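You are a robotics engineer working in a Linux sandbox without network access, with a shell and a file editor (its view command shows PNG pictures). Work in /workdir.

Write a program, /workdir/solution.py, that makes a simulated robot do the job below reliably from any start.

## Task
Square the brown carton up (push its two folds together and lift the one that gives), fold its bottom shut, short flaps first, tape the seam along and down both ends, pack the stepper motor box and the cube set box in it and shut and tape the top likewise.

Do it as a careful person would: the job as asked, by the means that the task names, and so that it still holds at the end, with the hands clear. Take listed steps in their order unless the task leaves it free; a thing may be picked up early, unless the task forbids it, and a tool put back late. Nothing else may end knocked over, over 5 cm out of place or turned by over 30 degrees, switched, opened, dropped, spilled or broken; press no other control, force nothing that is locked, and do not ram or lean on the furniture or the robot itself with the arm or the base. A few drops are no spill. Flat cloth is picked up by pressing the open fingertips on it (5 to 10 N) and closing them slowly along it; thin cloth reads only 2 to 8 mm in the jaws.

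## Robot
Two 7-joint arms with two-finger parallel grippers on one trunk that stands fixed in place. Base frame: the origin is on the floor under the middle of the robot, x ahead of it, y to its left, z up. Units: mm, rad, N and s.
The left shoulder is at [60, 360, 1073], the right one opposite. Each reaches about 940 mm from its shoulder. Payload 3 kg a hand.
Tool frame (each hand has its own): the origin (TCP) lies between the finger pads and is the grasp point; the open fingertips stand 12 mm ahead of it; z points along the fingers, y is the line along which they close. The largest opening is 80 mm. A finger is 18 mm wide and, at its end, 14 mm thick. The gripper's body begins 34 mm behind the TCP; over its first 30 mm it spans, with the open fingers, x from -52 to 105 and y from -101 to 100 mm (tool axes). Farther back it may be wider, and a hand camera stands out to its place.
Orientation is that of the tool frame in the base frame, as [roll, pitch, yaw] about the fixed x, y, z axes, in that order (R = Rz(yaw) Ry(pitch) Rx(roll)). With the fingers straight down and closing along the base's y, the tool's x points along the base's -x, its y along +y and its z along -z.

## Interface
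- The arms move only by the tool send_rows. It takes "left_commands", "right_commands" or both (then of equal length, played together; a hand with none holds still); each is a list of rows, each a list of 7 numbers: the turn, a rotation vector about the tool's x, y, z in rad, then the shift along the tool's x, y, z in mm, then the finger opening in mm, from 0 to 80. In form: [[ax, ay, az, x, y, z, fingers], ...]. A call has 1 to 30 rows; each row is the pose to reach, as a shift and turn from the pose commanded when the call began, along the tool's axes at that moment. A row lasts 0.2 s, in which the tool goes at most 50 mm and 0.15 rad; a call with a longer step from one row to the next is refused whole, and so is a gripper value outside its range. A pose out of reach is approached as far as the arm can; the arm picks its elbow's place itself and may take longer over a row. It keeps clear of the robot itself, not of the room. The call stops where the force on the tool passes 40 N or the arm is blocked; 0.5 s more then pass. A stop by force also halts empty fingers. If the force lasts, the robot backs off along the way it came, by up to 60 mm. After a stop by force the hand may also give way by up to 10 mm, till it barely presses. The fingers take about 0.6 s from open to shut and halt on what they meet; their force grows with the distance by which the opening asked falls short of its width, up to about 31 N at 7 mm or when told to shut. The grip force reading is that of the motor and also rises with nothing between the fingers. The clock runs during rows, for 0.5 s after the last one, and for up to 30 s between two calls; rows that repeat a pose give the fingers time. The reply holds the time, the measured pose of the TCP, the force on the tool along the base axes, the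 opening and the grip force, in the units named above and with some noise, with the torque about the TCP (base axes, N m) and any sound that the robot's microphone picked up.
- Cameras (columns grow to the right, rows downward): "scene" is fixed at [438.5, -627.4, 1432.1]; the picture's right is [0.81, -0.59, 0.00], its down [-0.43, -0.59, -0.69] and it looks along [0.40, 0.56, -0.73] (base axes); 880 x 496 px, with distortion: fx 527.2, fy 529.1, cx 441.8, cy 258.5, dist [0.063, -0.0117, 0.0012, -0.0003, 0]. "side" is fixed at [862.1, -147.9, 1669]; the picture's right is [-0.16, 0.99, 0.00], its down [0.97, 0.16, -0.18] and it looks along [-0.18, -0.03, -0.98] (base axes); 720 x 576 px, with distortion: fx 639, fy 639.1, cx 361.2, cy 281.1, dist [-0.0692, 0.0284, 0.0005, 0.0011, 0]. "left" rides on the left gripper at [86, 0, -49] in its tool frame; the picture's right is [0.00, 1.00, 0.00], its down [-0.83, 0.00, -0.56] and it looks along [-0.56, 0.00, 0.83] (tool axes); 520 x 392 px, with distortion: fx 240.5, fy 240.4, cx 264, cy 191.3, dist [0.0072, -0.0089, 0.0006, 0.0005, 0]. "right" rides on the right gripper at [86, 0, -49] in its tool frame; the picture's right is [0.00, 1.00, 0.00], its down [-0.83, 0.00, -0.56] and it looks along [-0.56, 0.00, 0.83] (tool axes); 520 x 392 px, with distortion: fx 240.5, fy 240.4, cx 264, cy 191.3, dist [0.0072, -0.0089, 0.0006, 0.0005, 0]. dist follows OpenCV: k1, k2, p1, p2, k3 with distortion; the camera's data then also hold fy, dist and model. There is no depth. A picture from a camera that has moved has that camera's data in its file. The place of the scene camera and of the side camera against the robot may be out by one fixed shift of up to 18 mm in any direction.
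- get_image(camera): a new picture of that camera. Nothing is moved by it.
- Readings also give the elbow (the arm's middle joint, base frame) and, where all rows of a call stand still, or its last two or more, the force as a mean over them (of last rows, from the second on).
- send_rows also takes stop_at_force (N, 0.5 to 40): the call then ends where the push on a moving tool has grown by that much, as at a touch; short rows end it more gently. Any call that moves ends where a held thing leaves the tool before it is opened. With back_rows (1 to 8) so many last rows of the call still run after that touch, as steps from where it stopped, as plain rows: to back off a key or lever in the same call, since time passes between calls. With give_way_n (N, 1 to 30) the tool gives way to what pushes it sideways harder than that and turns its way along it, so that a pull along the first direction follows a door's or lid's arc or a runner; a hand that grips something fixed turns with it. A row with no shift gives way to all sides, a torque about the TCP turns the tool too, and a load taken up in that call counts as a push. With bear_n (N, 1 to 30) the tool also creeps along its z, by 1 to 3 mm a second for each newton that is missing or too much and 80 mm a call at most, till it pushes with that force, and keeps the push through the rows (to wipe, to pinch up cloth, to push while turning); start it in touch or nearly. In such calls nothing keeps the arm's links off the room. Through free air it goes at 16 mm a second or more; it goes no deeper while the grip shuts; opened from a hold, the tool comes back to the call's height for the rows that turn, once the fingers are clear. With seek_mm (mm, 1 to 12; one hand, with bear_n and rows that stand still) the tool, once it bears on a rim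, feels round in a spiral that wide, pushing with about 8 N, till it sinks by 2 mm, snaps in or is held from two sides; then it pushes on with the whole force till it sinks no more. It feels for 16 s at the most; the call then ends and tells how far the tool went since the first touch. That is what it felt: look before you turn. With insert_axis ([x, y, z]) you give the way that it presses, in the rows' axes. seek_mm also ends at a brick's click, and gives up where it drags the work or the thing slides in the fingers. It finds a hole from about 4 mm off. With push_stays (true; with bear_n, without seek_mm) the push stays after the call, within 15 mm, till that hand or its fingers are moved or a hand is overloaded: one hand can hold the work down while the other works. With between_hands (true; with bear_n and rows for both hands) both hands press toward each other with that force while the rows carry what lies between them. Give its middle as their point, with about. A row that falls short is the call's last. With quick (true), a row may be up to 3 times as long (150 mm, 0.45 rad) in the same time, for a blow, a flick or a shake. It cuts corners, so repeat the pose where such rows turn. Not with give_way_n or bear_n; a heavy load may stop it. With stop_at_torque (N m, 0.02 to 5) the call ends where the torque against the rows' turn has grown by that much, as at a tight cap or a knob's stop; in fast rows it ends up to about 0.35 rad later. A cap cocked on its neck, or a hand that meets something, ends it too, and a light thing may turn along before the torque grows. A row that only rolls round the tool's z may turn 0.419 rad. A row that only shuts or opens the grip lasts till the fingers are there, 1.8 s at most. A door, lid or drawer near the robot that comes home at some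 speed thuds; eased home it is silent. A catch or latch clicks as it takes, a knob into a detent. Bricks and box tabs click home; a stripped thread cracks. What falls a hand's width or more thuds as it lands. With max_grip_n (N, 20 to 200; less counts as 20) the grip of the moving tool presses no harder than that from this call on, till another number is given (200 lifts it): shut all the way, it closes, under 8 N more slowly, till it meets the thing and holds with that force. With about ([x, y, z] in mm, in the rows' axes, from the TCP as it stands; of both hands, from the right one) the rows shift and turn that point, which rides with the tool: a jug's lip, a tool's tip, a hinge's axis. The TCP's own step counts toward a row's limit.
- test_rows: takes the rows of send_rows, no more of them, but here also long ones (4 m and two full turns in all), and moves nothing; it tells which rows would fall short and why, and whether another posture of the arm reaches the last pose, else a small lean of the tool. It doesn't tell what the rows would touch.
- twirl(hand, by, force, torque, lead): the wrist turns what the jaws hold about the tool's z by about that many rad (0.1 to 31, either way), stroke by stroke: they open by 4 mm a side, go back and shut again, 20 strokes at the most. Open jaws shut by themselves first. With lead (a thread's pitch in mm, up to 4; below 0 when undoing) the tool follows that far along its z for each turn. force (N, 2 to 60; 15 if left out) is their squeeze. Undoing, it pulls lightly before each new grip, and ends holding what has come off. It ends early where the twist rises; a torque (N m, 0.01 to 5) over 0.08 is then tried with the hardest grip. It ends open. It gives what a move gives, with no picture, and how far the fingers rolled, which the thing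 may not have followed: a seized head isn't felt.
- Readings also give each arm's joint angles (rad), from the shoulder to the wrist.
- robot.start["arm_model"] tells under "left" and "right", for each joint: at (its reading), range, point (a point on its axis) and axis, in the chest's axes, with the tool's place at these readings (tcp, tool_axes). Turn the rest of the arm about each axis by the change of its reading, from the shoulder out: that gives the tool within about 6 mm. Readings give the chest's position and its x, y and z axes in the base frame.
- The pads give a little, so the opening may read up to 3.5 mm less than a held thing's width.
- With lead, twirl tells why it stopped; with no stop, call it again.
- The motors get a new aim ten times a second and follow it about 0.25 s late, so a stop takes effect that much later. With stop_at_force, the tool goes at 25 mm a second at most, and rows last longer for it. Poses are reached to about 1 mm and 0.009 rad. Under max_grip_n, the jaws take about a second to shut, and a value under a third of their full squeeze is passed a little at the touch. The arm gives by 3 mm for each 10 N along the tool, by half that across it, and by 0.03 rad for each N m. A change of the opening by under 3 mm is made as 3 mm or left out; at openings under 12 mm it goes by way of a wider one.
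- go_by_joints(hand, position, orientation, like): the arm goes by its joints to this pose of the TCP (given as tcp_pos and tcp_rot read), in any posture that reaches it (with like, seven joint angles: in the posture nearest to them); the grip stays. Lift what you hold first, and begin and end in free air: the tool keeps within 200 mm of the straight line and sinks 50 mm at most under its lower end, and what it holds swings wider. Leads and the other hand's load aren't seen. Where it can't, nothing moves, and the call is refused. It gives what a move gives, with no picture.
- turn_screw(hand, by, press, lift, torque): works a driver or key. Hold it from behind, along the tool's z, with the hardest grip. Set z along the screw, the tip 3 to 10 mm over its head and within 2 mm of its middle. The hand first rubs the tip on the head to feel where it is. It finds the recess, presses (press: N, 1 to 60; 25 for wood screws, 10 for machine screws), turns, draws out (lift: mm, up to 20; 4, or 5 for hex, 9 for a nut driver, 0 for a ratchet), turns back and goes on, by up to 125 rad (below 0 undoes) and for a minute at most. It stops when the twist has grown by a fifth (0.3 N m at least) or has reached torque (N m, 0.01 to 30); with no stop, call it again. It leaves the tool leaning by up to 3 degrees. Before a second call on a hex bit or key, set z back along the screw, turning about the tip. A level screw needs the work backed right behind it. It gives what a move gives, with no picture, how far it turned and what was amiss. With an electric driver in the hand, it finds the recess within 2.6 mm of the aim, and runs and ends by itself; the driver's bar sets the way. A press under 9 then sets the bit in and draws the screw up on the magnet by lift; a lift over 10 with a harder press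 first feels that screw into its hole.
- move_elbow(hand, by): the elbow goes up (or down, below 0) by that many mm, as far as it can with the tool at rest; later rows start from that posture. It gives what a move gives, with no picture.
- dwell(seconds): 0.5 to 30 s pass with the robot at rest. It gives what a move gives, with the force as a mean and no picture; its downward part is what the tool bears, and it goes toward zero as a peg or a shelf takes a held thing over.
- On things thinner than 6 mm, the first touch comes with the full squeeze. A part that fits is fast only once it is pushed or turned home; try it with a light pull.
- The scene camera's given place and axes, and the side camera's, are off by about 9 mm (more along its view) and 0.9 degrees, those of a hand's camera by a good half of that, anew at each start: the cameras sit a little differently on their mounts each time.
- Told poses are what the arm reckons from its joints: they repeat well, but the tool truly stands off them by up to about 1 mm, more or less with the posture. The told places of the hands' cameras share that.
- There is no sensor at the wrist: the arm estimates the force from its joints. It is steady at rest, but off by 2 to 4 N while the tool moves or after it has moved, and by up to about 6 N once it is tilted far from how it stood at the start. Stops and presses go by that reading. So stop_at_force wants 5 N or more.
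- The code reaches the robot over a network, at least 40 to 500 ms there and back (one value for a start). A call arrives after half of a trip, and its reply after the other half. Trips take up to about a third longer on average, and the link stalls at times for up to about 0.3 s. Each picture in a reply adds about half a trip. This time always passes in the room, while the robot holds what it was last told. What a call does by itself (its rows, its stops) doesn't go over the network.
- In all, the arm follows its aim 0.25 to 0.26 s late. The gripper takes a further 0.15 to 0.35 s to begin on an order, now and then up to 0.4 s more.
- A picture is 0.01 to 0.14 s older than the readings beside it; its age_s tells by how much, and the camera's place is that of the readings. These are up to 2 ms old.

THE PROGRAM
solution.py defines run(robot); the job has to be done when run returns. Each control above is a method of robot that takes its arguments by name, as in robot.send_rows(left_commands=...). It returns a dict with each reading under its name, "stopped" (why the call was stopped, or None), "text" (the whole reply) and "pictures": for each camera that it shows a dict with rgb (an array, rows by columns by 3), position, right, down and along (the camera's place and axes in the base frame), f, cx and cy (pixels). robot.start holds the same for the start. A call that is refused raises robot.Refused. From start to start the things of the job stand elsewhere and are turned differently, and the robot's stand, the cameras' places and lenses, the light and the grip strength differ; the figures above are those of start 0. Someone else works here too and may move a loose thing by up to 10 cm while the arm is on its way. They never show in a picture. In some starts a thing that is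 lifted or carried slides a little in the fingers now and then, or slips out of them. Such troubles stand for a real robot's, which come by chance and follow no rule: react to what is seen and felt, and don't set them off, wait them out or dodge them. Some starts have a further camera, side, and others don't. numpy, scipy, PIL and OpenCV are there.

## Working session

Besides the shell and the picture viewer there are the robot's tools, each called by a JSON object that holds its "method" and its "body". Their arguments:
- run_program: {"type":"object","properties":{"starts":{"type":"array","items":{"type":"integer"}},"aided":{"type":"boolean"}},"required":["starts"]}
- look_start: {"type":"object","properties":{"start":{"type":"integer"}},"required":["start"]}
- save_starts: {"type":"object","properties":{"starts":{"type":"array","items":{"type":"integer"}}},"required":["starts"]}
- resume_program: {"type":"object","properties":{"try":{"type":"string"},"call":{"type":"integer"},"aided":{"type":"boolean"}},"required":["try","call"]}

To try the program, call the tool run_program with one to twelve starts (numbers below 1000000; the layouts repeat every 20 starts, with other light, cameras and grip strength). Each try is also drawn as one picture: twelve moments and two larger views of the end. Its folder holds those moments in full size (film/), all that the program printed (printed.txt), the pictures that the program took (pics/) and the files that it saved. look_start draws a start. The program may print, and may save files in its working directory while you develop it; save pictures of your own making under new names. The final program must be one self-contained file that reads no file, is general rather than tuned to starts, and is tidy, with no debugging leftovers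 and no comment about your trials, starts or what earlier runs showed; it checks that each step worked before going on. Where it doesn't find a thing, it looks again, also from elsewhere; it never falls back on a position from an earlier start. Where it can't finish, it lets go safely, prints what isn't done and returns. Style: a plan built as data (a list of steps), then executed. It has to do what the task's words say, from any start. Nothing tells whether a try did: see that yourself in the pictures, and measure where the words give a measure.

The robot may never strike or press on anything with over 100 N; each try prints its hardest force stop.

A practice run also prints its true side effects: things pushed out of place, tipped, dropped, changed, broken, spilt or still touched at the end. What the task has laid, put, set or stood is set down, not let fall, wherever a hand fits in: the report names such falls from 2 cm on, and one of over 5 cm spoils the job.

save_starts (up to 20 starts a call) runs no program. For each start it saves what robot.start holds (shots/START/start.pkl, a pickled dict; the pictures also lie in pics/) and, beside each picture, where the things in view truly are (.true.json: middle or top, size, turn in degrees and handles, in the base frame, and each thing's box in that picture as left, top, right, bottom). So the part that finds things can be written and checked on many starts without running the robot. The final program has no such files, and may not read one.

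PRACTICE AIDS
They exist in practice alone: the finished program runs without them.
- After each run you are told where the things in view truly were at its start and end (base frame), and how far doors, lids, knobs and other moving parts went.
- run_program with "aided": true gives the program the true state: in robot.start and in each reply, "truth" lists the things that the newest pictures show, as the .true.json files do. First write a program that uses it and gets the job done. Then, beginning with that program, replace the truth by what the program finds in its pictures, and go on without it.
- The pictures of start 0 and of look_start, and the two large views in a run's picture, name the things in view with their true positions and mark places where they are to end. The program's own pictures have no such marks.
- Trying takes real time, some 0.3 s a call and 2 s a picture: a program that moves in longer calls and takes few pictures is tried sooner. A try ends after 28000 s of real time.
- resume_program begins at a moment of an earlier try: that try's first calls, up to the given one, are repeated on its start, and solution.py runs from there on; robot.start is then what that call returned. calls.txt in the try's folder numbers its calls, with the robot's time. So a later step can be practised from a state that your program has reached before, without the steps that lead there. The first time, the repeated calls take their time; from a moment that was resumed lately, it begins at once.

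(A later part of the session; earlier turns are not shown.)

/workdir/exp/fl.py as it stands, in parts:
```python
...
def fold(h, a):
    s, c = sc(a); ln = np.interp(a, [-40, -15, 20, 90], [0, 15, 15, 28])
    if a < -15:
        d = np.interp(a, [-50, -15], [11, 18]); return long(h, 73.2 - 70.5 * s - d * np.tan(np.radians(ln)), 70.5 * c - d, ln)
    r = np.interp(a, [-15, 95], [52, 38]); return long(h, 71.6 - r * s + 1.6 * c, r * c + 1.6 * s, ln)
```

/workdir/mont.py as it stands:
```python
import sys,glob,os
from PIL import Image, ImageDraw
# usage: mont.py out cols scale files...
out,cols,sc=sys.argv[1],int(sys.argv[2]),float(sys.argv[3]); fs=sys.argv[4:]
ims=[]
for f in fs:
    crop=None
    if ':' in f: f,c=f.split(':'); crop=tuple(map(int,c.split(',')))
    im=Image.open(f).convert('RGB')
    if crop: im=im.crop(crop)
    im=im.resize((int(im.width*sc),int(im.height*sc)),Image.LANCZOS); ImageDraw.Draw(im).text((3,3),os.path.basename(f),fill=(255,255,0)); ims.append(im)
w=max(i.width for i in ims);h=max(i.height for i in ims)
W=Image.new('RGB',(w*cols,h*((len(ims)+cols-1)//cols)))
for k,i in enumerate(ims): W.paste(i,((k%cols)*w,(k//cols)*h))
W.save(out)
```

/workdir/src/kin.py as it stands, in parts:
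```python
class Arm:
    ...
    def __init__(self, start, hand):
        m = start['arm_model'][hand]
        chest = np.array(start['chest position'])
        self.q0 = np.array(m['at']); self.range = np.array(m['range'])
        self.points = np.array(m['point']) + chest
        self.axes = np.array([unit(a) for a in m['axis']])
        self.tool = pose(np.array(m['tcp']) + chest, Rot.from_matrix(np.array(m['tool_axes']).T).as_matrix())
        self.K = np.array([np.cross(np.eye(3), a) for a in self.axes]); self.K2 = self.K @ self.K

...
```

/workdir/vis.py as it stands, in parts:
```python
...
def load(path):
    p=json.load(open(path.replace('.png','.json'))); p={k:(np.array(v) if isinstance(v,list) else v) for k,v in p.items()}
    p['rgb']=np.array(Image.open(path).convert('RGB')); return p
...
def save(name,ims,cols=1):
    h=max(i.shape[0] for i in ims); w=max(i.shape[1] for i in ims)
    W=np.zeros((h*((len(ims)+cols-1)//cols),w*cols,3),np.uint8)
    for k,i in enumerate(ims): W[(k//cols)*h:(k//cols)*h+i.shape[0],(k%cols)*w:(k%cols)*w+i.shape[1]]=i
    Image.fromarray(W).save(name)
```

View /workdir/tmp/m.png

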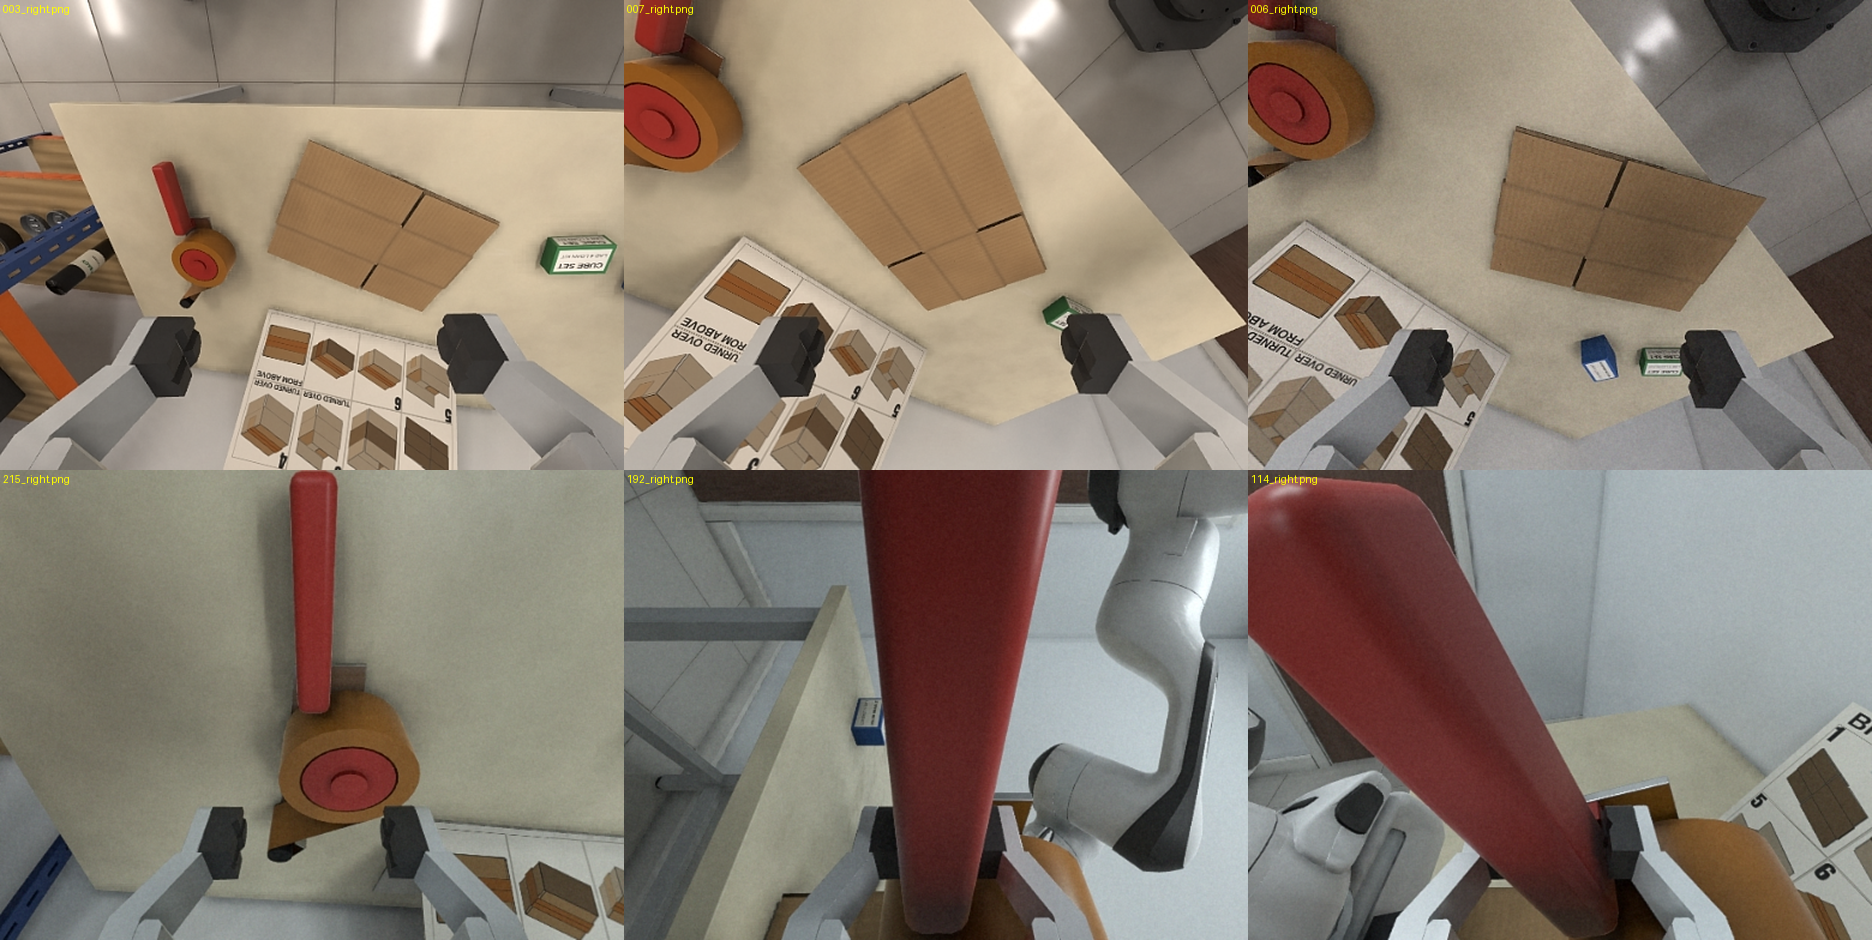

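```bash
mkdir -p /workdir/fin /workdir/dev; cd /workdir; cat > fin/a_head.py <<'E'
"""Square a flat carton, shut and tape its bottom, pack two boxes in it, shut and tape its top.

Things are found with the two hand cameras, by fitting their shapes to coloured outlines.
The job is the list PLAN at the end of the file. Lengths are in mm, angles in degrees.
"""
import itertools

import cv2
import numpy as np
from scipy.optimize import least_squares
from scipy.spatial.transform import Rotation


class Trouble(Exception):
    """A step did not go as meant; it may be tried again."""


class Hopeless(Exception):
    """A step cannot be done at all."""


# ---------------------------------------------------------------- geometry

X, Y, Z = np.eye(3)


def unit(v):
    return np.asarray(v, float) / np.linalg.norm(v)


def sin_cos(angle):
    return np.sin(np.radians(angle)), np.cos(np.radians(angle))


def wrap(angle, period=360):
    return (angle + period / 2) % period - period / 2


def heading(yaw):
    s, c = sin_cos(yaw)
    return np.array([c, s, 0.0])


def yaw_of(v):
    return np.degrees(np.arctan2(v[1], v[0]))


def turn(axis, angle):
    return Rotation.from_rotvec(unit(axis) * np.radians(angle)).as_matrix()


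def pose(position, rotation=np.eye(3)):
    T = np.eye(4)
    T[:3, :3], T[:3, 3] = rotation, position
    return T


def moved(T, by):
    return pose(T[:3, 3] + by, T[:3, :3])


def carry(T, points):
    return np.asarray(points) @ T[:3, :3].T + T[:3, 3]


def facing(z, x):
    """Axes with this z, and with their x as near to the given one as may be."""
    z = unit(z)
    y = unit(np.cross(z, x))
    return np.column_stack([np.cross(y, z), y, z])


def leaning(side, lean=0):
    """Fingers down with the camera on this side, and the wrist leant over to it."""
    s, c = sin_cos(lean)
    return facing(-Z * c - unit(side) * s, unit(side) * c - Z * s)


def apart(A, B):
    angle = Rotation.from_matrix(A[:3, :3].T @ B[:3, :3]).magnitude()
    return np.linalg.norm(A[:3, 3] - B[:3, 3]), angle


def between(A, B, share):
    spin = Rotation.from_matrix(A[:3, :3].T @ B[:3, :3]).as_rotvec()
    return pose(A[:3, 3] + share * (B[:3, 3] - A[:3, 3]),
                A[:3, :3] @ Rotation.from_rotvec(spin * share).as_matrix())


E
cat > fin/b_models.py <<'E'
# ---------------------------------------------------------------- shapes: lists of convex parts

LENGTH, WIDTH, BOARD, FLAP = 200.0, 140.0, 3.2, 70.5
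LONG_HINGE, SHORT_HINGE = 45.7, 41.8        # from the middle of the walls to the flaps' creases
FLAT = 2.3                                  # the angle between the walls of the flat carton
STEPPER, CUBE = 'stepper motor box', 'cube set box'
BOX_SIZE = {STEPPER: (70.0, 50.0, 50.0), CUBE: (80.0, 55.0, 30.0)}
BOX_COLOUR = {STEPPER: 'blue', CUBE: 'green'}
ROLLER = np.array([141.5, -50.5, 0.0])      # in the gun's frame, whose x runs from handle to nose
GUN_HEIGHT = 29.0                           # of that frame over the bench
CORNERS = np.array(list(itertools.product((-1.0, 1.0), repeat=3)))


def block(xs, ys, zs):
    return np.array(list(itertools.product(xs, ys, zs)), float)


def disc(x, y, zs, radius):
    rim = np.linspace(0, 2 * np.pi, 24, endpoint=False)
    return np.array([[x + radius * np.cos(a), y + radius * np.sin(a), z] for a in rim for z in zs])


def placed(T, parts):
    return [carry(T, part) for part in parts]


def carton_shape(wall=90.0, upper=(0, 0, 0, 0), lower=(0, 0, 0, 0)):
    """The carton about its middle, with the long walls along x and the flaps at the ends of z.

    Flaps are listed by their side (-y, +x, +y, -x); 0 is straight out and 90 is shut."""
    s, c = sin_cos(wall)
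    long, short = X * LENGTH / 2, np.array([c, s, 0]) * WIDTH / 2
    parts = []
    for i, (middle, along) in enumerate(((-short, long), (long, short), (short, -long), (-long, -short))):
        way = unit(along)
        out = np.array([way[1], -way[0], 0])
        middle, hinge = middle + out * BOARD / 2, (LONG_HINGE, SHORT_HINGE)[i % 2]
        parts.append(middle + CORNERS @ [along, out * BOARD / 2, Z * hinge])
        for end, angles in ((Z, upper), (-Z, lower)):
            s, c = sin_cos(angles[i])
            reach = (end * c - out * s) * FLAP / 2
            parts.append(middle + end * hinge + reach
                         + CORNERS @ [along - 3.5 * way, (out * c + end * s) * BOARD / 2, reach])
    return parts


def lying_carton(bench, x, y, yaw, wall):
    """On a long wall, with yaw from the low fold to the high one; z is toward its bottom."""
    way = heading(yaw)
    middle = [x, y, bench + BOARD + WIDTH / 2 * sin_cos(wall)[0]]
    return placed(pose(middle, facing(np.cross(way, Z), way)), carton_shape(wall))


def box_shape(bench, x, y, yaw, size):
    return placed(pose([x, y, bench + size[2] / 2], turn(Z, yaw)), [CORNERS * size / 2])


GUN_RED = [block((-152, -29), (-27.5, -6.5), (-13, 13)), disc(35, 7.5, (24,), 37)]
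GUN_BODY = [block((-153, -28), (-28, -6), (-15, 15)), block((-30, 154), (-63, 63), (-29, 26))]


def finger_shape(opening):
    return [block((-9, 9), (s * opening / 2, s * (opening / 2 + thick)), zs)
            for s in (-1, 1) for thick, zs in ((14, (-8, 12)), (19, (-20, -8)), (26, (-36, -20)))]


def hand_shape(opening):
    return finger_shape(opening) + [block((-24, 24), (-101, 101), (-100, -35)),
                                    block((-52, -20), (-15, 15), (-85, -45)),
                                    block((20, 106), (-17, 17), (-85, -47))]


def clearance(parts, others):
    """A lower bound of the gap between two sets of blocks; below 0 where they overlap."""
    least = np.inf
    for a, b in itertools.product(parts, others):
        edges = [part[[4, 2, 1]] - part[0] for part in (a, b)]
        ways = np.vstack([*edges, np.cross(edges[0][:, None], edges[1][None]).reshape(-1, 3)])
        size = np.linalg.norm(ways, axis=1)
        ways = ways[size > 1e-6] / size[size > 1e-6, None]
        p, q = a @ ways.T, b @ ways.T
        least = min(least, np.maximum(p.min(0) - q.max(0), q.min(0) - p.max(0)).max())
    return least


E
cat > fin/c_vision.py <<'E'
# ---------------------------------------------------------------- seeing

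CAMERA_PLACE = np.array([86.0, 0.0, -49.0])     # in the tool frame
CAMERA_AXES = np.column_stack([[0, 1, 0], [-0.8262, 0, -0.5634], [-0.5634, 0, 0.8262]])
CARD_TINT = np.array([0.17, -0.19])             # log(red / green), log(blue / green), less the bench's


def looking(eye, target):
    """The tool pose that has its camera at eye and the target in mid picture, fingers down."""
    along = unit(np.subtract(target, eye))
    right = unit(np.cross(along, -Z))
    R = np.column_stack([right, np.cross(along, right), along]) @ CAMERA_AXES.T
    return pose(eye - R @ CAMERA_PLACE, R)


def orbit(target, azimuth, elevation, distance):
    s, c = sin_cos(elevation)
    return looking(target + distance * (heading(azimuth) * c + Z * s), target)


class Camera:
    """What has been learnt of a hand camera: how it sits on its mount, and its colour cast."""

    def __init__(self):
        self.mount = np.eye(4)
        self.bench_tint = None


class View:
    """One picture of a hand camera."""

    def __init__(self, picture, camera, tool, opening):
        self.camera, self.tool, self.layers = camera, tool, {}
        self.lens = np.array([[picture['f'], 0, picture['cx']], [0, picture['fy'], picture['cy']], [0, 0, 1]])
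        self.told = pose(picture['position'], Rotation.from_matrix(
            np.column_stack([picture['right'], picture['down'], picture['along']])).as_matrix())
        rgb = cv2.undistort(picture['rgb'], self.lens, np.array(picture['dist'], float))
        light = np.log(cv2.GaussianBlur(rgb.astype(np.float32), (0, 0), 0.7) + 4)
        self.tint = light[..., [0, 2]] - light[..., [1]]
        self.light = light.mean(2)
        hidden = cv2.dilate(self.mask(placed(tool, finger_shape(opening))), np.ones((27, 27), np.uint8))
        self.usable = np.pad(1 - hidden[5:-5, 5:-5], 5).astype(np.float32)

    def project(self, points):
        T = self.told @ self.camera.mount
        local = (points - T[:3, 3]) @ T[:3, :3] @ self.lens.T
        return local[..., :2] / np.maximum(local[..., 2:], 8.0)

    def mask(self, parts):
        image = np.zeros(self.light.shape, np.uint8)
        for part in parts:
            corners = np.clip(self.project(part), -3000, 3000)
            cv2.fillConvexPoly(image, cv2.convexHull(np.round(corners * 8).astype(np.int32)), 1, shift=3)
        return image

    def layer(self, colour):
        """How far each pixel has this colour, from 0 to 1."""
        if colour not in self.layers:
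            red, blue = np.moveaxis(self.tint - self.camera.bench_tint, 2, 0)
            brown = (red * CARD_TINT[0] + blue * CARD_TINT[1]) / (CARD_TINT @ CARD_TINT)
            off = np.abs(red * CARD_TINT[1] - blue * CARD_TINT[0]) / (CARD_TINT @ CARD_TINT)
            share = {'card': np.where(off < 0.4 + 0.35 * brown, (brown - 0.1) / 0.9, 0),
                     'bench': 2 - np.hypot(red, blue) / 0.04,
                     'tape': np.where(red < -blue, (-blue - 0.45) / 0.25, 0),
                     'red': (red + blue - 0.15) / 0.6 * (red > 0.2),
                     'blue': (blue - red - 0.35) / 0.6 * (blue > -0.9 * red + 0.1),
                     'green': (-red - 0.08) / 0.25 * (blue < -0.9 * red + 0.1)}[colour]
            share = np.clip(share, 0, 1).astype(np.float32)
            if colour in BOX_COLOUR.values():
                share = np.maximum(share, self.labels(share))
            self.layers[colour] = share
        return self.layers[colour]

    @staticmethod
    def labels(share):
        """The inside of each coloured blob, since a box's labels are white."""
        solid = np.zeros(share.shape, np.uint8)
        blobs = cv2.morphologyEx((share > 0.5).astype(np.uint8), cv2.MORPH_CLOSE, np.ones((3, 3), np.uint8))
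        for outline in cv2.findContours(blobs, cv2.RETR_EXTERNAL, cv2.CHAIN_APPROX_SIMPLE)[0]:
            cv2.fillConvexPoly(solid, cv2.convexHull(outline), 1)
        return cv2.GaussianBlur(solid.astype(np.float32), (0, 0), 0.6)


def sample(image, pixels):
    pixels = pixels.astype(np.float32)
    return cv2.remap(image, pixels[..., 0], pixels[..., 1], cv2.INTER_LINEAR, borderValue=0)


def overlap(parts, views, colour):
    """How well the shape covers the colour and no more: 1 where they agree in all the views."""
    hit = size = spill = rim = 0.0
    for view in views:
        inside = view.mask(parts)
        x, y, w, h = cv2.boundingRect(inside)
        crop = np.s_[max(y - 8, 0):y + h + 8, max(x - 8, 0):x + w + 8]
        inside, usable, share = inside[crop], view.usable[crop], view.layer(colour)[crop]
        around = (cv2.dilate(inside, np.ones((13, 13), np.uint8)) - inside) * usable
        inside = inside * usable
        hit, size = hit + (share * inside).sum(), size + inside.sum()
        spill, rim = spill + (share * around).sum(), rim + around.sum()
    return hit / (size + 30) - 0.5 * spill / (rim + 30)


def outline_matches(parts, view, colour, reach):
    """Points on the shape's outline, each with the nearby edge of the colour along its normal."""
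    starts, ends, shares, normals = [], [], [], []
    corners, first = view.project(np.vstack(parts)), 0
    for part in parts:
        ring = first + cv2.convexHull(corners[first:first + len(part)].astype(np.float32), returnPoints=False)[:, 0]
        first += len(part)
        for i, j in zip(ring, np.roll(ring, -1)):
            edge = corners[j] - corners[i]
            count = int(min(np.hypot(*edge) / 4, 150))
            if count:
                starts, ends = starts + [i] * count, ends + [j] * count
                shares += list((np.arange(count) + 0.5) / count)
                normals += [unit([edge[1], -edge[0]])] * count
    if not starts:
        return None
    blend = np.zeros((len(starts), len(corners)))
    blend[np.arange(len(starts)), starts] = 1 - np.array(shares)
    blend[np.arange(len(starts)), ends] = shares
    pixels, normals = view.project(blend @ np.vstack(parts)), np.array(normals)
    steps = np.arange(-reach - 3, reach + 3.1, 0.5)
    lines = pixels[:, None] + steps[:, None] * normals[:, None]
    inner = sample(view.mask(parts).astype(np.float32), pixels[:, None] + np.array([[2], [4]]) * normals[:, None])
    bell = np.arange(-6, 7) * np.exp(-np.arange(-6, 7) ** 2 / 14)
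    drop = cv2.filter2D(sample(view.layer(colour), lines), -1, -bell[None] / bell[7:].sum())
    drop *= cv2.erode(sample(view.usable, lines), np.ones((1, 13), np.uint8)) > 0.99
    best = 6 + np.argmax((drop * (1 - 0.3 * np.abs(steps) / reach))[:, 6:-6], axis=1)
    before, peak, after = (drop[np.arange(len(best)), best + k] for k in (-1, 0, 1))
    offset = steps[best] + np.clip(0.25 * (after - before) / np.maximum(2 * peak - before - after, 1e-4), -0.5, 0.5)
    shown = (inner.max(1) < 0.3) & (sample(view.usable, pixels[:, None])[:, 0] > 0.99)
    found = shown & (peak > 0.35)
    return blend[found], normals[found], (pixels + offset[:, None] * normals)[found], shown.sum()


def align(shape, guess, doubt, views, colour, reaches=(14, 8, 4, 3)):
    """Fit the numbers of shape(numbers) to the views; doubt is how far each may be out.

    Returns the numbers and the share of the outline that lies on an edge of the colour."""
    numbers = guess = np.array(guess, float)
    for reach in reaches:
        parts = shape(numbers)
        matches = [(view, *m) for view in views for m in [outline_matches(parts, view, colour, reach)] if m]

        def misses(values):
            corners = np.vstack(shape(values))
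            return np.concatenate([((view.project(blend @ corners) - edge) * normals).sum(1)
                                   for view, blend, normals, edge, _ in matches] + [np.zeros(0)])

        def cost(values):
            miss = misses(values)
            return np.r_[miss / (1 + (miss / (reach / 5)) ** 2) ** 0.35, (values - guess) / doubt]

        numbers = least_squares(cost, numbers, x_scale=doubt, max_nfev=15).x
    return numbers, (np.abs(misses(numbers)) < 2).sum() / (sum(m[-1] for m in matches) + 10)


class Plan:
    """The bench seen from above, on a grid."""

    STEP = 5.0
    xs, ys = np.arange(330, 1150, STEP), np.arange(-850, 600, STEP)

    @classmethod
    def layers(cls, views, colour, height):
        """For each view the colour at this height, and whether the view shows the place."""
        grid = np.stack(np.broadcast_arrays(cls.xs[:, None], cls.ys[None], height), -1)
        pixels = [view.project(grid) for view in views]
        shown = np.array([sample(view.usable, p) > 0.99 for view, p in zip(views, pixels)])
        return np.array([sample(view.layer(colour), p) for view, p in zip(views, pixels)]) * shown, shown

    @classmethod
    def mean(cls, views, colour, height):
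        shares, shown = cls.layers(views, colour, height)
        return (shares.sum(0) / (shown.sum(0) + 0.2)).astype(np.float32)

    @classmethod
    def places(cls, image, parts, yaws, count=4):
        """The likeliest (x, y, yaw) of these parts' footprint in a plan image, best first."""
        half = int(np.hypot(*np.vstack(parts)[:, :2].T).max() / cls.STEP) + 6
        found = []
        for yaw in yaws:
            inside = np.zeros((2 * half + 1,) * 2, np.uint8)
            for part in placed(pose([0, 0, 0], turn(Z, yaw)), parts):
                cells = np.round(part[:, 1::-1] / cls.STEP + half).astype(np.int32)
                cv2.fillConvexPoly(inside, cv2.convexHull(cells), 1)
            around = cv2.dilate(inside, np.ones((9, 9), np.uint8)) - inside
            score = cv2.filter2D(image, -1, inside / inside.sum() - 0.6 * around / around.sum(),
                                 borderType=cv2.BORDER_CONSTANT)
            for _ in range(count):
                i, j = np.unravel_index(score.argmax(), score.shape)
                found.append((score[i, j], cls.xs[i], cls.ys[j], yaw))
                cv2.circle(score, (int(j), int(i)), 14, -1, -1)
        chosen = []
        for _, *place in sorted(found, reverse=True):
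            if len(chosen) < count and all(np.hypot(place[0] - p[0], place[1] - p[1]) > 60 for p in chosen):
                chosen.append(place)
        return chosen


def bench_tint(views, height):
    """The commonest pale, warm tint in the space before the robot."""
    grid = np.stack(np.meshgrid(np.arange(560, 1000, 6), np.arange(-550, 350, 6), [height]), -1)[:, :, 0]
    tints = np.vstack([sample(v.tint, v.project(grid))[sample(v.usable, v.project(grid)) > 0.99] for v in views])
    counts, reds, blues = np.histogram2d(*tints.T, bins=(26, 28), range=((-0.09, 0.17), (-0.28, 0.0)))
    i, j = np.unravel_index(cv2.GaussianBlur(counts, (0, 0), 1).argmax(), counts.shape)
    return np.median(tints[np.hypot(*(tints - [reds[i], blues[j]]).T) < 0.04], axis=0)


def find_flat_carton(views, bench):
    """(x, y, yaw) of the flat carton, or None. Its slots lie nearer to the low fold."""
    def shape(numbers):
        return lying_carton(bench, *numbers, FLAT)

    def slot_light(x, y, yaw):
        T = pose([x, y, bench + 11], turn(Z, yaw))
        lines = [carry(T, block(np.arange(u - 9, u + 10, 1.5), np.r_[-105:-50:5, 55:110:5], [0])).reshape(13, -1, 3)
                 for u in (-30, 30)]
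        dark = np.zeros(2)
        for view in views:
            pixels = [view.project(line) for line in lines]
            if all(sample(view.usable, p).min() > 0.99 for p in pixels):
                dark += [np.mean(np.ptp(sample(view.light, p), axis=0)) for p in pixels]
        return dark

    places = Plan.places(Plan.mean(views, 'card', bench + 8), shape((0, 0, 0)), range(-180, 0, 4), 2)
    fits = [align(shape, place, (30, 30, 10), views, 'card') for place in places]
    (x, y, yaw), fit = max(fits, key=lambda f: f[1])
    if fit < 0.3 or overlap(shape((x, y, yaw)), views, 'card') < 0.6:
        return None
    low, high = slot_light(x, y, yaw)
    return align(shape, (x, y, wrap(yaw if low >= high else yaw + 180)), (10, 10, 3), views, 'card', (5, 3))[0]


def calibrate(cameras, views, bench, carton):
    """Fit the cameras' mounts and the bench's height to the flat carton, seen from all round."""
    def shape(numbers):
        for camera, mount in zip(cameras, numbers[4:].reshape(-1, 6)):
            camera.mount = pose(mount[:3], Rotation.from_rotvec(np.radians(mount[3:])).as_matrix())
        return lying_carton(*numbers[:4], FLAT)

    doubt = np.r_[40, 30, 30, 10, np.tile([4, 4, 4, 0.8, 0.8, 0.8], len(cameras))]
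    numbers, fit = align(shape, np.r_[bench, carton, np.zeros(6 * len(cameras))], doubt, views, 'card',
                         (20, 14, 8, 5, 3, 3))
    shape(numbers)
    return numbers[0], numbers[1:4], fit


def find_box(name, views, bench):
    """(x, y, yaw, size as it stands) of a box, or None."""
    colour, (a, b, c) = BOX_COLOUR[name], BOX_SIZE[name]
    best, score = None, 0.55
    for x, y, _ in Plan.places(Plan.mean(views, colour, bench + c * 0.6), [CORNERS * 28], [0], 3):
        near = [v for v in views if overlap([CORNERS * 15 + [x, y, bench + 20]], [v], colour) > 0.05]
        for size in {(a, b, c), (a, c, b), (b, c, a)} if near else ():
            def shape(numbers):
                return box_shape(bench, *numbers, size)
            for yaw in (0, 45, 90, 135):
                place, fit = align(shape, (x, y, yaw), (40, 40, 60), near, colour, (20, 10, 5, 3))
                worth = (fit + overlap(shape(place), near, colour)) / 2 + 0.03 * (size == (a, b, c))
                if worth > score:
                    best, score = (*place, size), worth
    return best


def find_gun(views, bench):
    """The pose of the tape gun as it lies on the bench, or None."""
    def frame(numbers):
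        return pose([*numbers[:2], bench + GUN_HEIGHT], turn(Z, numbers[2]))

    def shape(numbers):
        return placed(frame(numbers), GUN_RED)

    places = Plan.places(Plan.mean(views, 'red', bench + 45), GUN_RED, range(-180, 180, 6), 2)
    place, fit = max((align(shape, p, (30, 30, 15), views, 'red') for p in places), key=lambda f: f[1])
    return frame(place) if fit > 0.4 and overlap(shape(place), views, 'red') > 0.6 else None


E
cat > dev/off.py <<'E'
"""offline helpers on the final program's parts"""
import json,glob,pickle,time,sys
from PIL import Image
for f in sorted(glob.glob('/workdir/fin/[abc]_*.py')): exec(open(f).read())
np.set_printoptions(precision=2,suppress=True,linewidth=170)
def loadp(path):
    p=json.load(open(path.replace('.png','.json'))); p['rgb']=np.array(Image.open(path).convert('RGB')); return p
def toolof(p):
    R=np.column_stack([p['right'],p['down'],p['along']])@CAMERA_AXES.T; return pose(np.array(p['position'])-R@CAMERA_PLACE,R)
def mkview(path,cams,opening=80):
    p=loadp(path); v=View(p,cams['left' if 'left' in path else 'right'],toolof(p),opening); v.rgb=cv2.undistort(p['rgb'],v.lens,np.array(p['dist'])); v.name=path; return v
def draw(v,parts,col=(255,0,255),sc=2,img=None):
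    im=cv2.resize(v.rgb,None,fx=sc,fy=sc,interpolation=cv2.INTER_CUBIC) if img is None else img
    for part in parts:
        c=np.clip(v.project(part),-3000,3000); cv2.polylines(im,[cv2.convexHull(np.round(((c+.5)*sc-.5)*8).astype(np.int32))],True,col,1,cv2.LINE_AA,3)
    return im
def grid(name,ims,cols):
    h=max(i.shape[0] for i in ims); w=max(i.shape[1] for i in ims); W=np.zeros((h*-(-len(ims)//cols),w*cols,3),np.uint8)
    for k,i in enumerate(ims):
        if i.ndim==2: i=np.dstack([np.clip(i*255,0,255).astype(np.uint8)]*3)
        W[k//cols*h:k//cols*h+i.shape[0],k%cols*w:k%cols*w+i.shape[1]]=i
    Image.fromarray(W).save(name)
E
cat > tmp/v1.py <<'E'
exec(open('dev/off.py').read())
for r in sorted(glob.glob('runs/032*')):
    cams={h:Camera() for h in ('left','right')}; t0=time.time()
    V=[mkview(f,cams) for f in sorted(glob.glob(r+'/pics/*.png')) if ('left' in f or 'right' in f) and '000_' not in f]
    th={t['name']:t for e in json.load(open(r+'/log.json')) for t in e[3]}
    for h,c in cams.items(): c.bench_tint=bench_tint([v for v in V[:2] if v.camera is c],750)
    c=find_flat_carton(V[:2],750); t1=time.time()
    yaw=th['brown carton inside']['yaw']; tc=np.array(th['brown carton left wall']['centre'])+100*heading(yaw); tc2=np.array(th['brown carton back wall']['centre'])-70*heading(yaw)
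    bench,cc,fit=calibrate(list(cams.values()),V,750,c); t2=time.time()
    print(r,c-[*tc[:2],yaw],'cal',round(bench,1),cc-[*(tc+tc2)[:2]/2,yaw],round(fit,2),*[np.r_[k.mount[:3,3],np.degrees(Rotation.from_matrix(k.mount[:3,:3]).as_rotvec())].round(1) for k in cams.values()])
    for n in BOX_SIZE:
        f=find_box(n,V,bench); print('   ',n,f and (np.array(f[:2])-th[n]['centre'][:2],round(wrap(f[2]-th[n]['yaw'],180),1),f[3]))
    t3=time.time(); G=find_gun(V,bench); t=th.get('red tape gun'); print('    gun',G is not None and (G[:2,3]-(t['centre'][:2] if t else 0),round(yaw_of(G[:,0])-(t['yaw'] if t else 0),1)),np.diff([t0,t1,t2,t3,time.time()]))
E
python tmp/v1.py
```

```text
runs/032_start0 [-9.31  4.1  -0.53] cal 741.0 [-0.42 -0.37  0.11] 0.98 [-5.9 -2.2  2.3 -0.2 -0.  -0.3] [-2.3  2.7  1.1 -0.  -0.1 -0.2]
    stepper motor box (array([1.53, 4.84]), np.float64(-5.2), (70.0, 50.0, 50.0))
    cube set box (array([-2.73,  0.23]), np.float64(-0.1), (80.0, 55.0, 30.0))
    gun (array([ 2.96, -1.05]), np.float64(0.6)) [0.78 1.14 2.72 0.5 ]
runs/032_start13 [-14.12  -1.5   -0.4 ] cal 740.6 [ 0.91 -0.43  0.07] 0.99 [-0.  10.5  3.5  0.8 -0.5 -0.3] [-0.6  5.1  5.1 -0.5  0.3  0.4]
    stepper motor box (array([-0.7,  0.5]), np.float64(-1.4), (70.0, 50.0, 50.0))
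    cube set box (array([-0.35, -0.26]), np.float64(-0.0), (80.0, 55.0, 30.0))
    gun (array([3.77, 2.2 ]), np.float64(2.1)) [0.74 1.1  2.46 0.47]
runs/032_start14 [ 0.94 -2.49  0.62] cal 740.0 [ 1.32 -0.32  0.03] 0.99 [-0.3  2.1 -0.9  0.1  0.1 -0.2] [-2.2 -0.  -2.3  0.6  0.4  0. ]
    stepper motor box (array([2.08, 4.78]), np.float64(3.7), (70.0, 50.0, 50.0))
    cube set box (array([0.96, 0.17]), np.float64(0.1), (80.0, 55.0, 30.0))
    gun (array([3.58, 1.68]), np.float64(0.5)) [0.73 0.99 2.74 0.4 ]
runs/032_start19 [ 1.52 -6.01 -0.61] cal 740.9 [ 0.57 -1.94 -0.4 ] 0.97 [ 2.4  3.  -8.  -0.4  0.1 -0.4] [ 1.1 -3.8  2.7  0.2  0.4 -0.2]
    stepper motor box (array([ 1.45, -0.7 ]), np.float64(0.9), (70.0, 50.0, 50.0))
    cube set box (array([-0.09,  1.07]), np.float64(0.0), (80.0, 55.0, 30.0))
    gun (array([3.47, 1.22]), np.float64(1.9)) [0.68 0.82 2.33 0.37]
runs/032_start4 [-6.8   1.62 -0.97] cal 739.8 [-0.43 -0.33 -0.15] 0.98 [-1.   0.4 -5.2 -0.  -0.  -0.3] [-2.1  2.   6.2  0.   0.1 -0.6]
    stepper motor box (array([ 1.49, -1.34]), np.float64(-0.1), (70.0, 50.0, 50.0))
    cube set box (array([-0.98, -1.7 ]), np.float64(-0.1), (80.0, 55.0, 30.0))
    gun (array([2.19, 1.74]), np.float64(1.3)) [0.64 0.82 2.72 0.46]
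runs/032_start8 [-2.72  2.26  0.21] cal 739.6 [ 1.6  -0.54  0.16] 0.96 [ 2.  -3.7  4.1 -0.5 -0.1 -0.1] [ 0.1 -1.9  1.1  0.2 -0.5  0.1]
    stepper motor box (array([ 3.56, -0.64]), np.float64(0.6), (70.0, 50.0, 50.0))
    cube set box (array([ 1.38, -0.32]), np.float64(0.7), (80.0, 55.0, 30.0))
    gun (array([2.34, 2.45]), np.float64(2.3)) [0.75 1.02 3.2  0.45]
```

```bash
cd /workdir; cat > tmp/v2.py <<'E'
exec(open('dev/off.py').read())
def setup(r):
    cams={h:Camera() for h in ('left','right')}
    V=[mkview(f,cams) for f in sorted(glob.glob(r+'/pics/*.png')) if ('left' in f or 'right' in f) and '000_' not in f]
    th={t['name']:t for e in json.load(open(r+'/log.json')) for t in e[3]}
    for h,c in cams.items(): c.bench_tint=bench_tint([v for v in V[:2] if v.camera is c],750)
    bench,cc,fit=calibrate(list(cams.values()),V,750,find_flat_carton(V[:2],750)); return V,th,bench
if __name__=='__main__':
  ims=[]
  for r in ('runs/032_start0','runs/032_start14'):
    V,th,bench=setup(r)
    for n,vs in ((STEPPER,(0,4,6,5)),(CUBE,(0,6))):
      t=th[n]; parts=box_shape(740,*t['centre'][:2],t['yaw'],BOX_SIZE[n])
      for k in vs:
        v=V[k]; u,w=v.project(np.array(t['centre'],float)).astype(int); u=np.clip(u,50,470); w=np.clip(w,50,342)
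        ims.append(draw(v,parts,sc=3)[3*w-150:3*w+150,3*u-150:3*u+150]); m=cv2.resize(v.layer(BOX_COLOUR[n]),None,fx=3,fy=3); ims.append(draw(v,parts,sc=3,img=np.dstack([(m*255).astype(np.uint8)]*3))[3*w-150:3*w+150,3*u-150:3*u+150])
  grid('tmp/m.png',ims,6)
E
python tmp/v2.py
```

```text
(no output)
```

View /workdir/tmp/m.png

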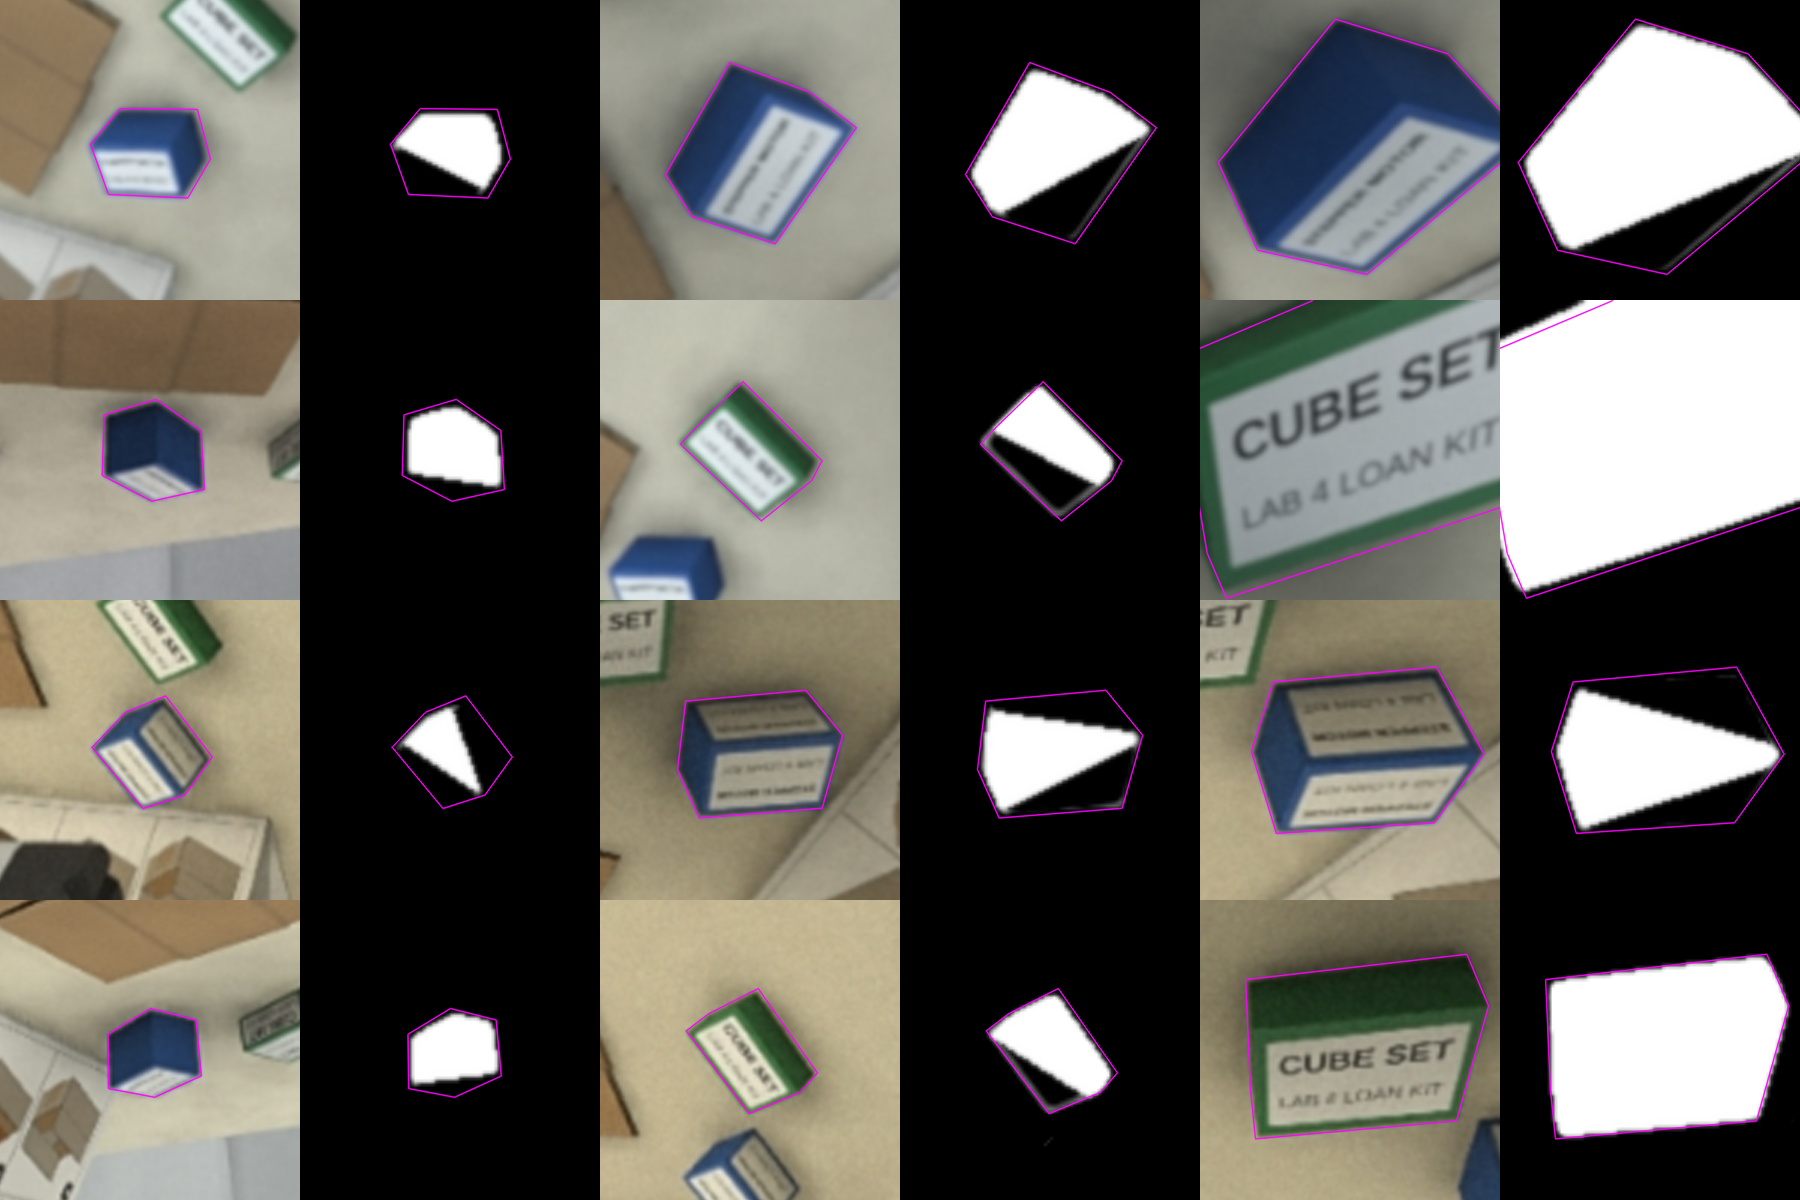

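```bash
cd /workdir; python - <<'E'
s=open('fin/c_vision.py').read()
a=s.index("            share = {'card'"); b=s.index("def sample(")
s=s[:a]+'''            if colour == 'blue':
                share = self.solid((blue - red > 0.65) & (blue > 0.1 - 0.9 * red), blue - red, 0.09)
            elif colour == 'green':
                share = self.solid((red < -0.2) & (blue < 0.1 - 0.9 * red), -red - blue / 2, 0.06)
            else:
                share = {'card': np.where(off < 0.4 + 0.35 * brown, (brown - 0.1) / 0.9, 0),
                         'bench': 2 - np.hypot(red, blue) / 0.04,
                         'tape': np.where(red < -blue, (-blue - 0.45) / 0.25, 0),
                         'red': (red + blue - 0.15) / 0.6 * (red > 0.2)}[colour]
            self.layers[colour] = np.clip(share, 0, 1).astype(np.float32)
        return self.layers[colour]

    def solid(self, strong, strength, faint):
        """A box's whole face: its strong colour, the thin rims of it round the white labels, and those."""
        ridges = cv2.morphologyEx(strength.astype(np.float32), cv2.MORPH_TOPHAT, np.ones((7, 7), np.uint8))
        blobs = (strong | (ridges > faint) & (strength > 1.3 * faint) & (self.light > 3.8)).astype(np.uint8)
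        count, labels, boxes, _ = cv2.connectedComponentsWithStats(blobs)
        solid = np.zeros(blobs.shape, np.uint8)
        for label in np.flatnonzero(np.bincount(labels[strong], minlength=count) > 15):
            core = np.argwhere(strong & (labels == label))
            points = np.argwhere(labels == label)
            points = points[np.hypot(*(points - core.mean(0)).T) < 1.2 * np.hypot(*np.ptp(core, axis=0))]
            cv2.fillConvexPoly(solid, cv2.convexHull(points[:, ::-1].astype(np.int32)), 1)
        return cv2.GaussianBlur(solid.astype(np.float32), (0, 0), 0.6)


'''+s[b:]
s=s.replace("count, labels, boxes, _ = cv2.connectedComponentsWithStats(blobs)","count, labels = cv2.connectedComponents(blobs)")
open('fin/c_vision.py','w').write(s)
E
python tmp/v2.py; python tmp/v1.py | grep -E 'box'; cat > tmp/v3.py <<'E'
exec(open('tmp/v2.py').read().split("if __name__")[0])
ims=[]
for r in sorted(glob.glob('runs/032*')):
    V,th,bench=setup(r); t=th['red tape gun']; T=pose(t['centre'],turn(Z,t['yaw']))
    def shape(n): return placed(T,[block(n[0:2],n[2:4],n[4:6]),disc(n[6],n[7],(n[8],),n[9])])
    n,fit=align(shape,[-152,-29,-27.5,-6.5,-13,13,35,7.5,24,37],np.full(10,5.),V,'red'); print(r,n.round(1),fit)
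    for k in (1,3):
        v=V[k]; u,w=v.project(np.array(t['centre'],float)).astype(int); u=np.clip(u,75,445); w=np.clip(w,75,317)
        ims.append(draw(v,shape(n),(0,255,0),sc=2)[2*w-150:2*w+150,2*u-150:2*u+150])
grid('tmp/a.png',ims,6)
E
python tmp/v3.py; python mont.py tmp/m.png 1 0.8 tmp/m.png tmp/a.png
```

```text
    stepper motor box (array([0.23, 0.21]), np.float64(-0.5), (70.0, 50.0, 50.0))
    cube set box (array([-2.28, -0.02]), np.float64(-0.4), (80.0, 55.0, 30.0))
    stepper motor box (array([-0.49,  0.29]), np.float64(0.0), (70.0, 50.0, 50.0))
    cube set box (array([ 0.18, -0.65]), np.float64(0.2), (80.0, 55.0, 30.0))
    stepper motor box (array([1.05, 0.13]), np.float64(0.1), (70.0, 50.0, 50.0))
    cube set box (array([ 1.77, -0.43]), np.float64(-0.2), (80.0, 55.0, 30.0))
    stepper motor box (array([0.86, 0.36]), np.float64(1.2), (70.0, 50.0, 50.0))
    cube set box (array([-0.01,  0.41]), np.float64(0.2), (80.0, 55.0, 30.0))
    stepper motor box (array([ 0.29, -1.55]), np.float64(0.3), (70.0, 50.0, 50.0))
    cube set box (array([ 0.17, -2.31]), np.float64(-0.0), (80.0, 55.0, 30.0))
    stepper motor box (array([ 2.47, -0.83]), np.float64(0.4), (70.0, 50.0, 50.0))
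    cube set box (array([ 0.62, -0.36]), np.float64(3.2), (80.0, 55.0, 30.0))
runs/032_start0 [-150.3  -28.   -25.    -6.4   -9.4   16.3   36.1    7.2   25.2   35.9] 0.8712121212121212
runs/032_start13 [-149.3  -23.8  -25.4   -5.5  -10.    16.3   37.2   11.7   25.9   36.5] 0.8755555555555555
runs/032_start14 [-150.2  -23.2  -25.6   -5.4  -10.3   14.9   36.6   10.3   25.6   36.3] 0.9317073170731708
runs/032_start19 [-149.7  -22.1  -27.8   -7.6   -8.9   15.4   37.7    9.5   25.5   36.8] 0.9098591549295775
runs/032_start4 [-150.4  -24.2  -26.1   -6.3  -11.9   14.6   35.8   10.2   24.9   36.3] 0.9254807692307693
runs/032_start8 [-149.3  -21.9  -29.2   -9.3  -12.5   12.4   36.8   11.4   25.    36.7] 0.8454935622317596
```

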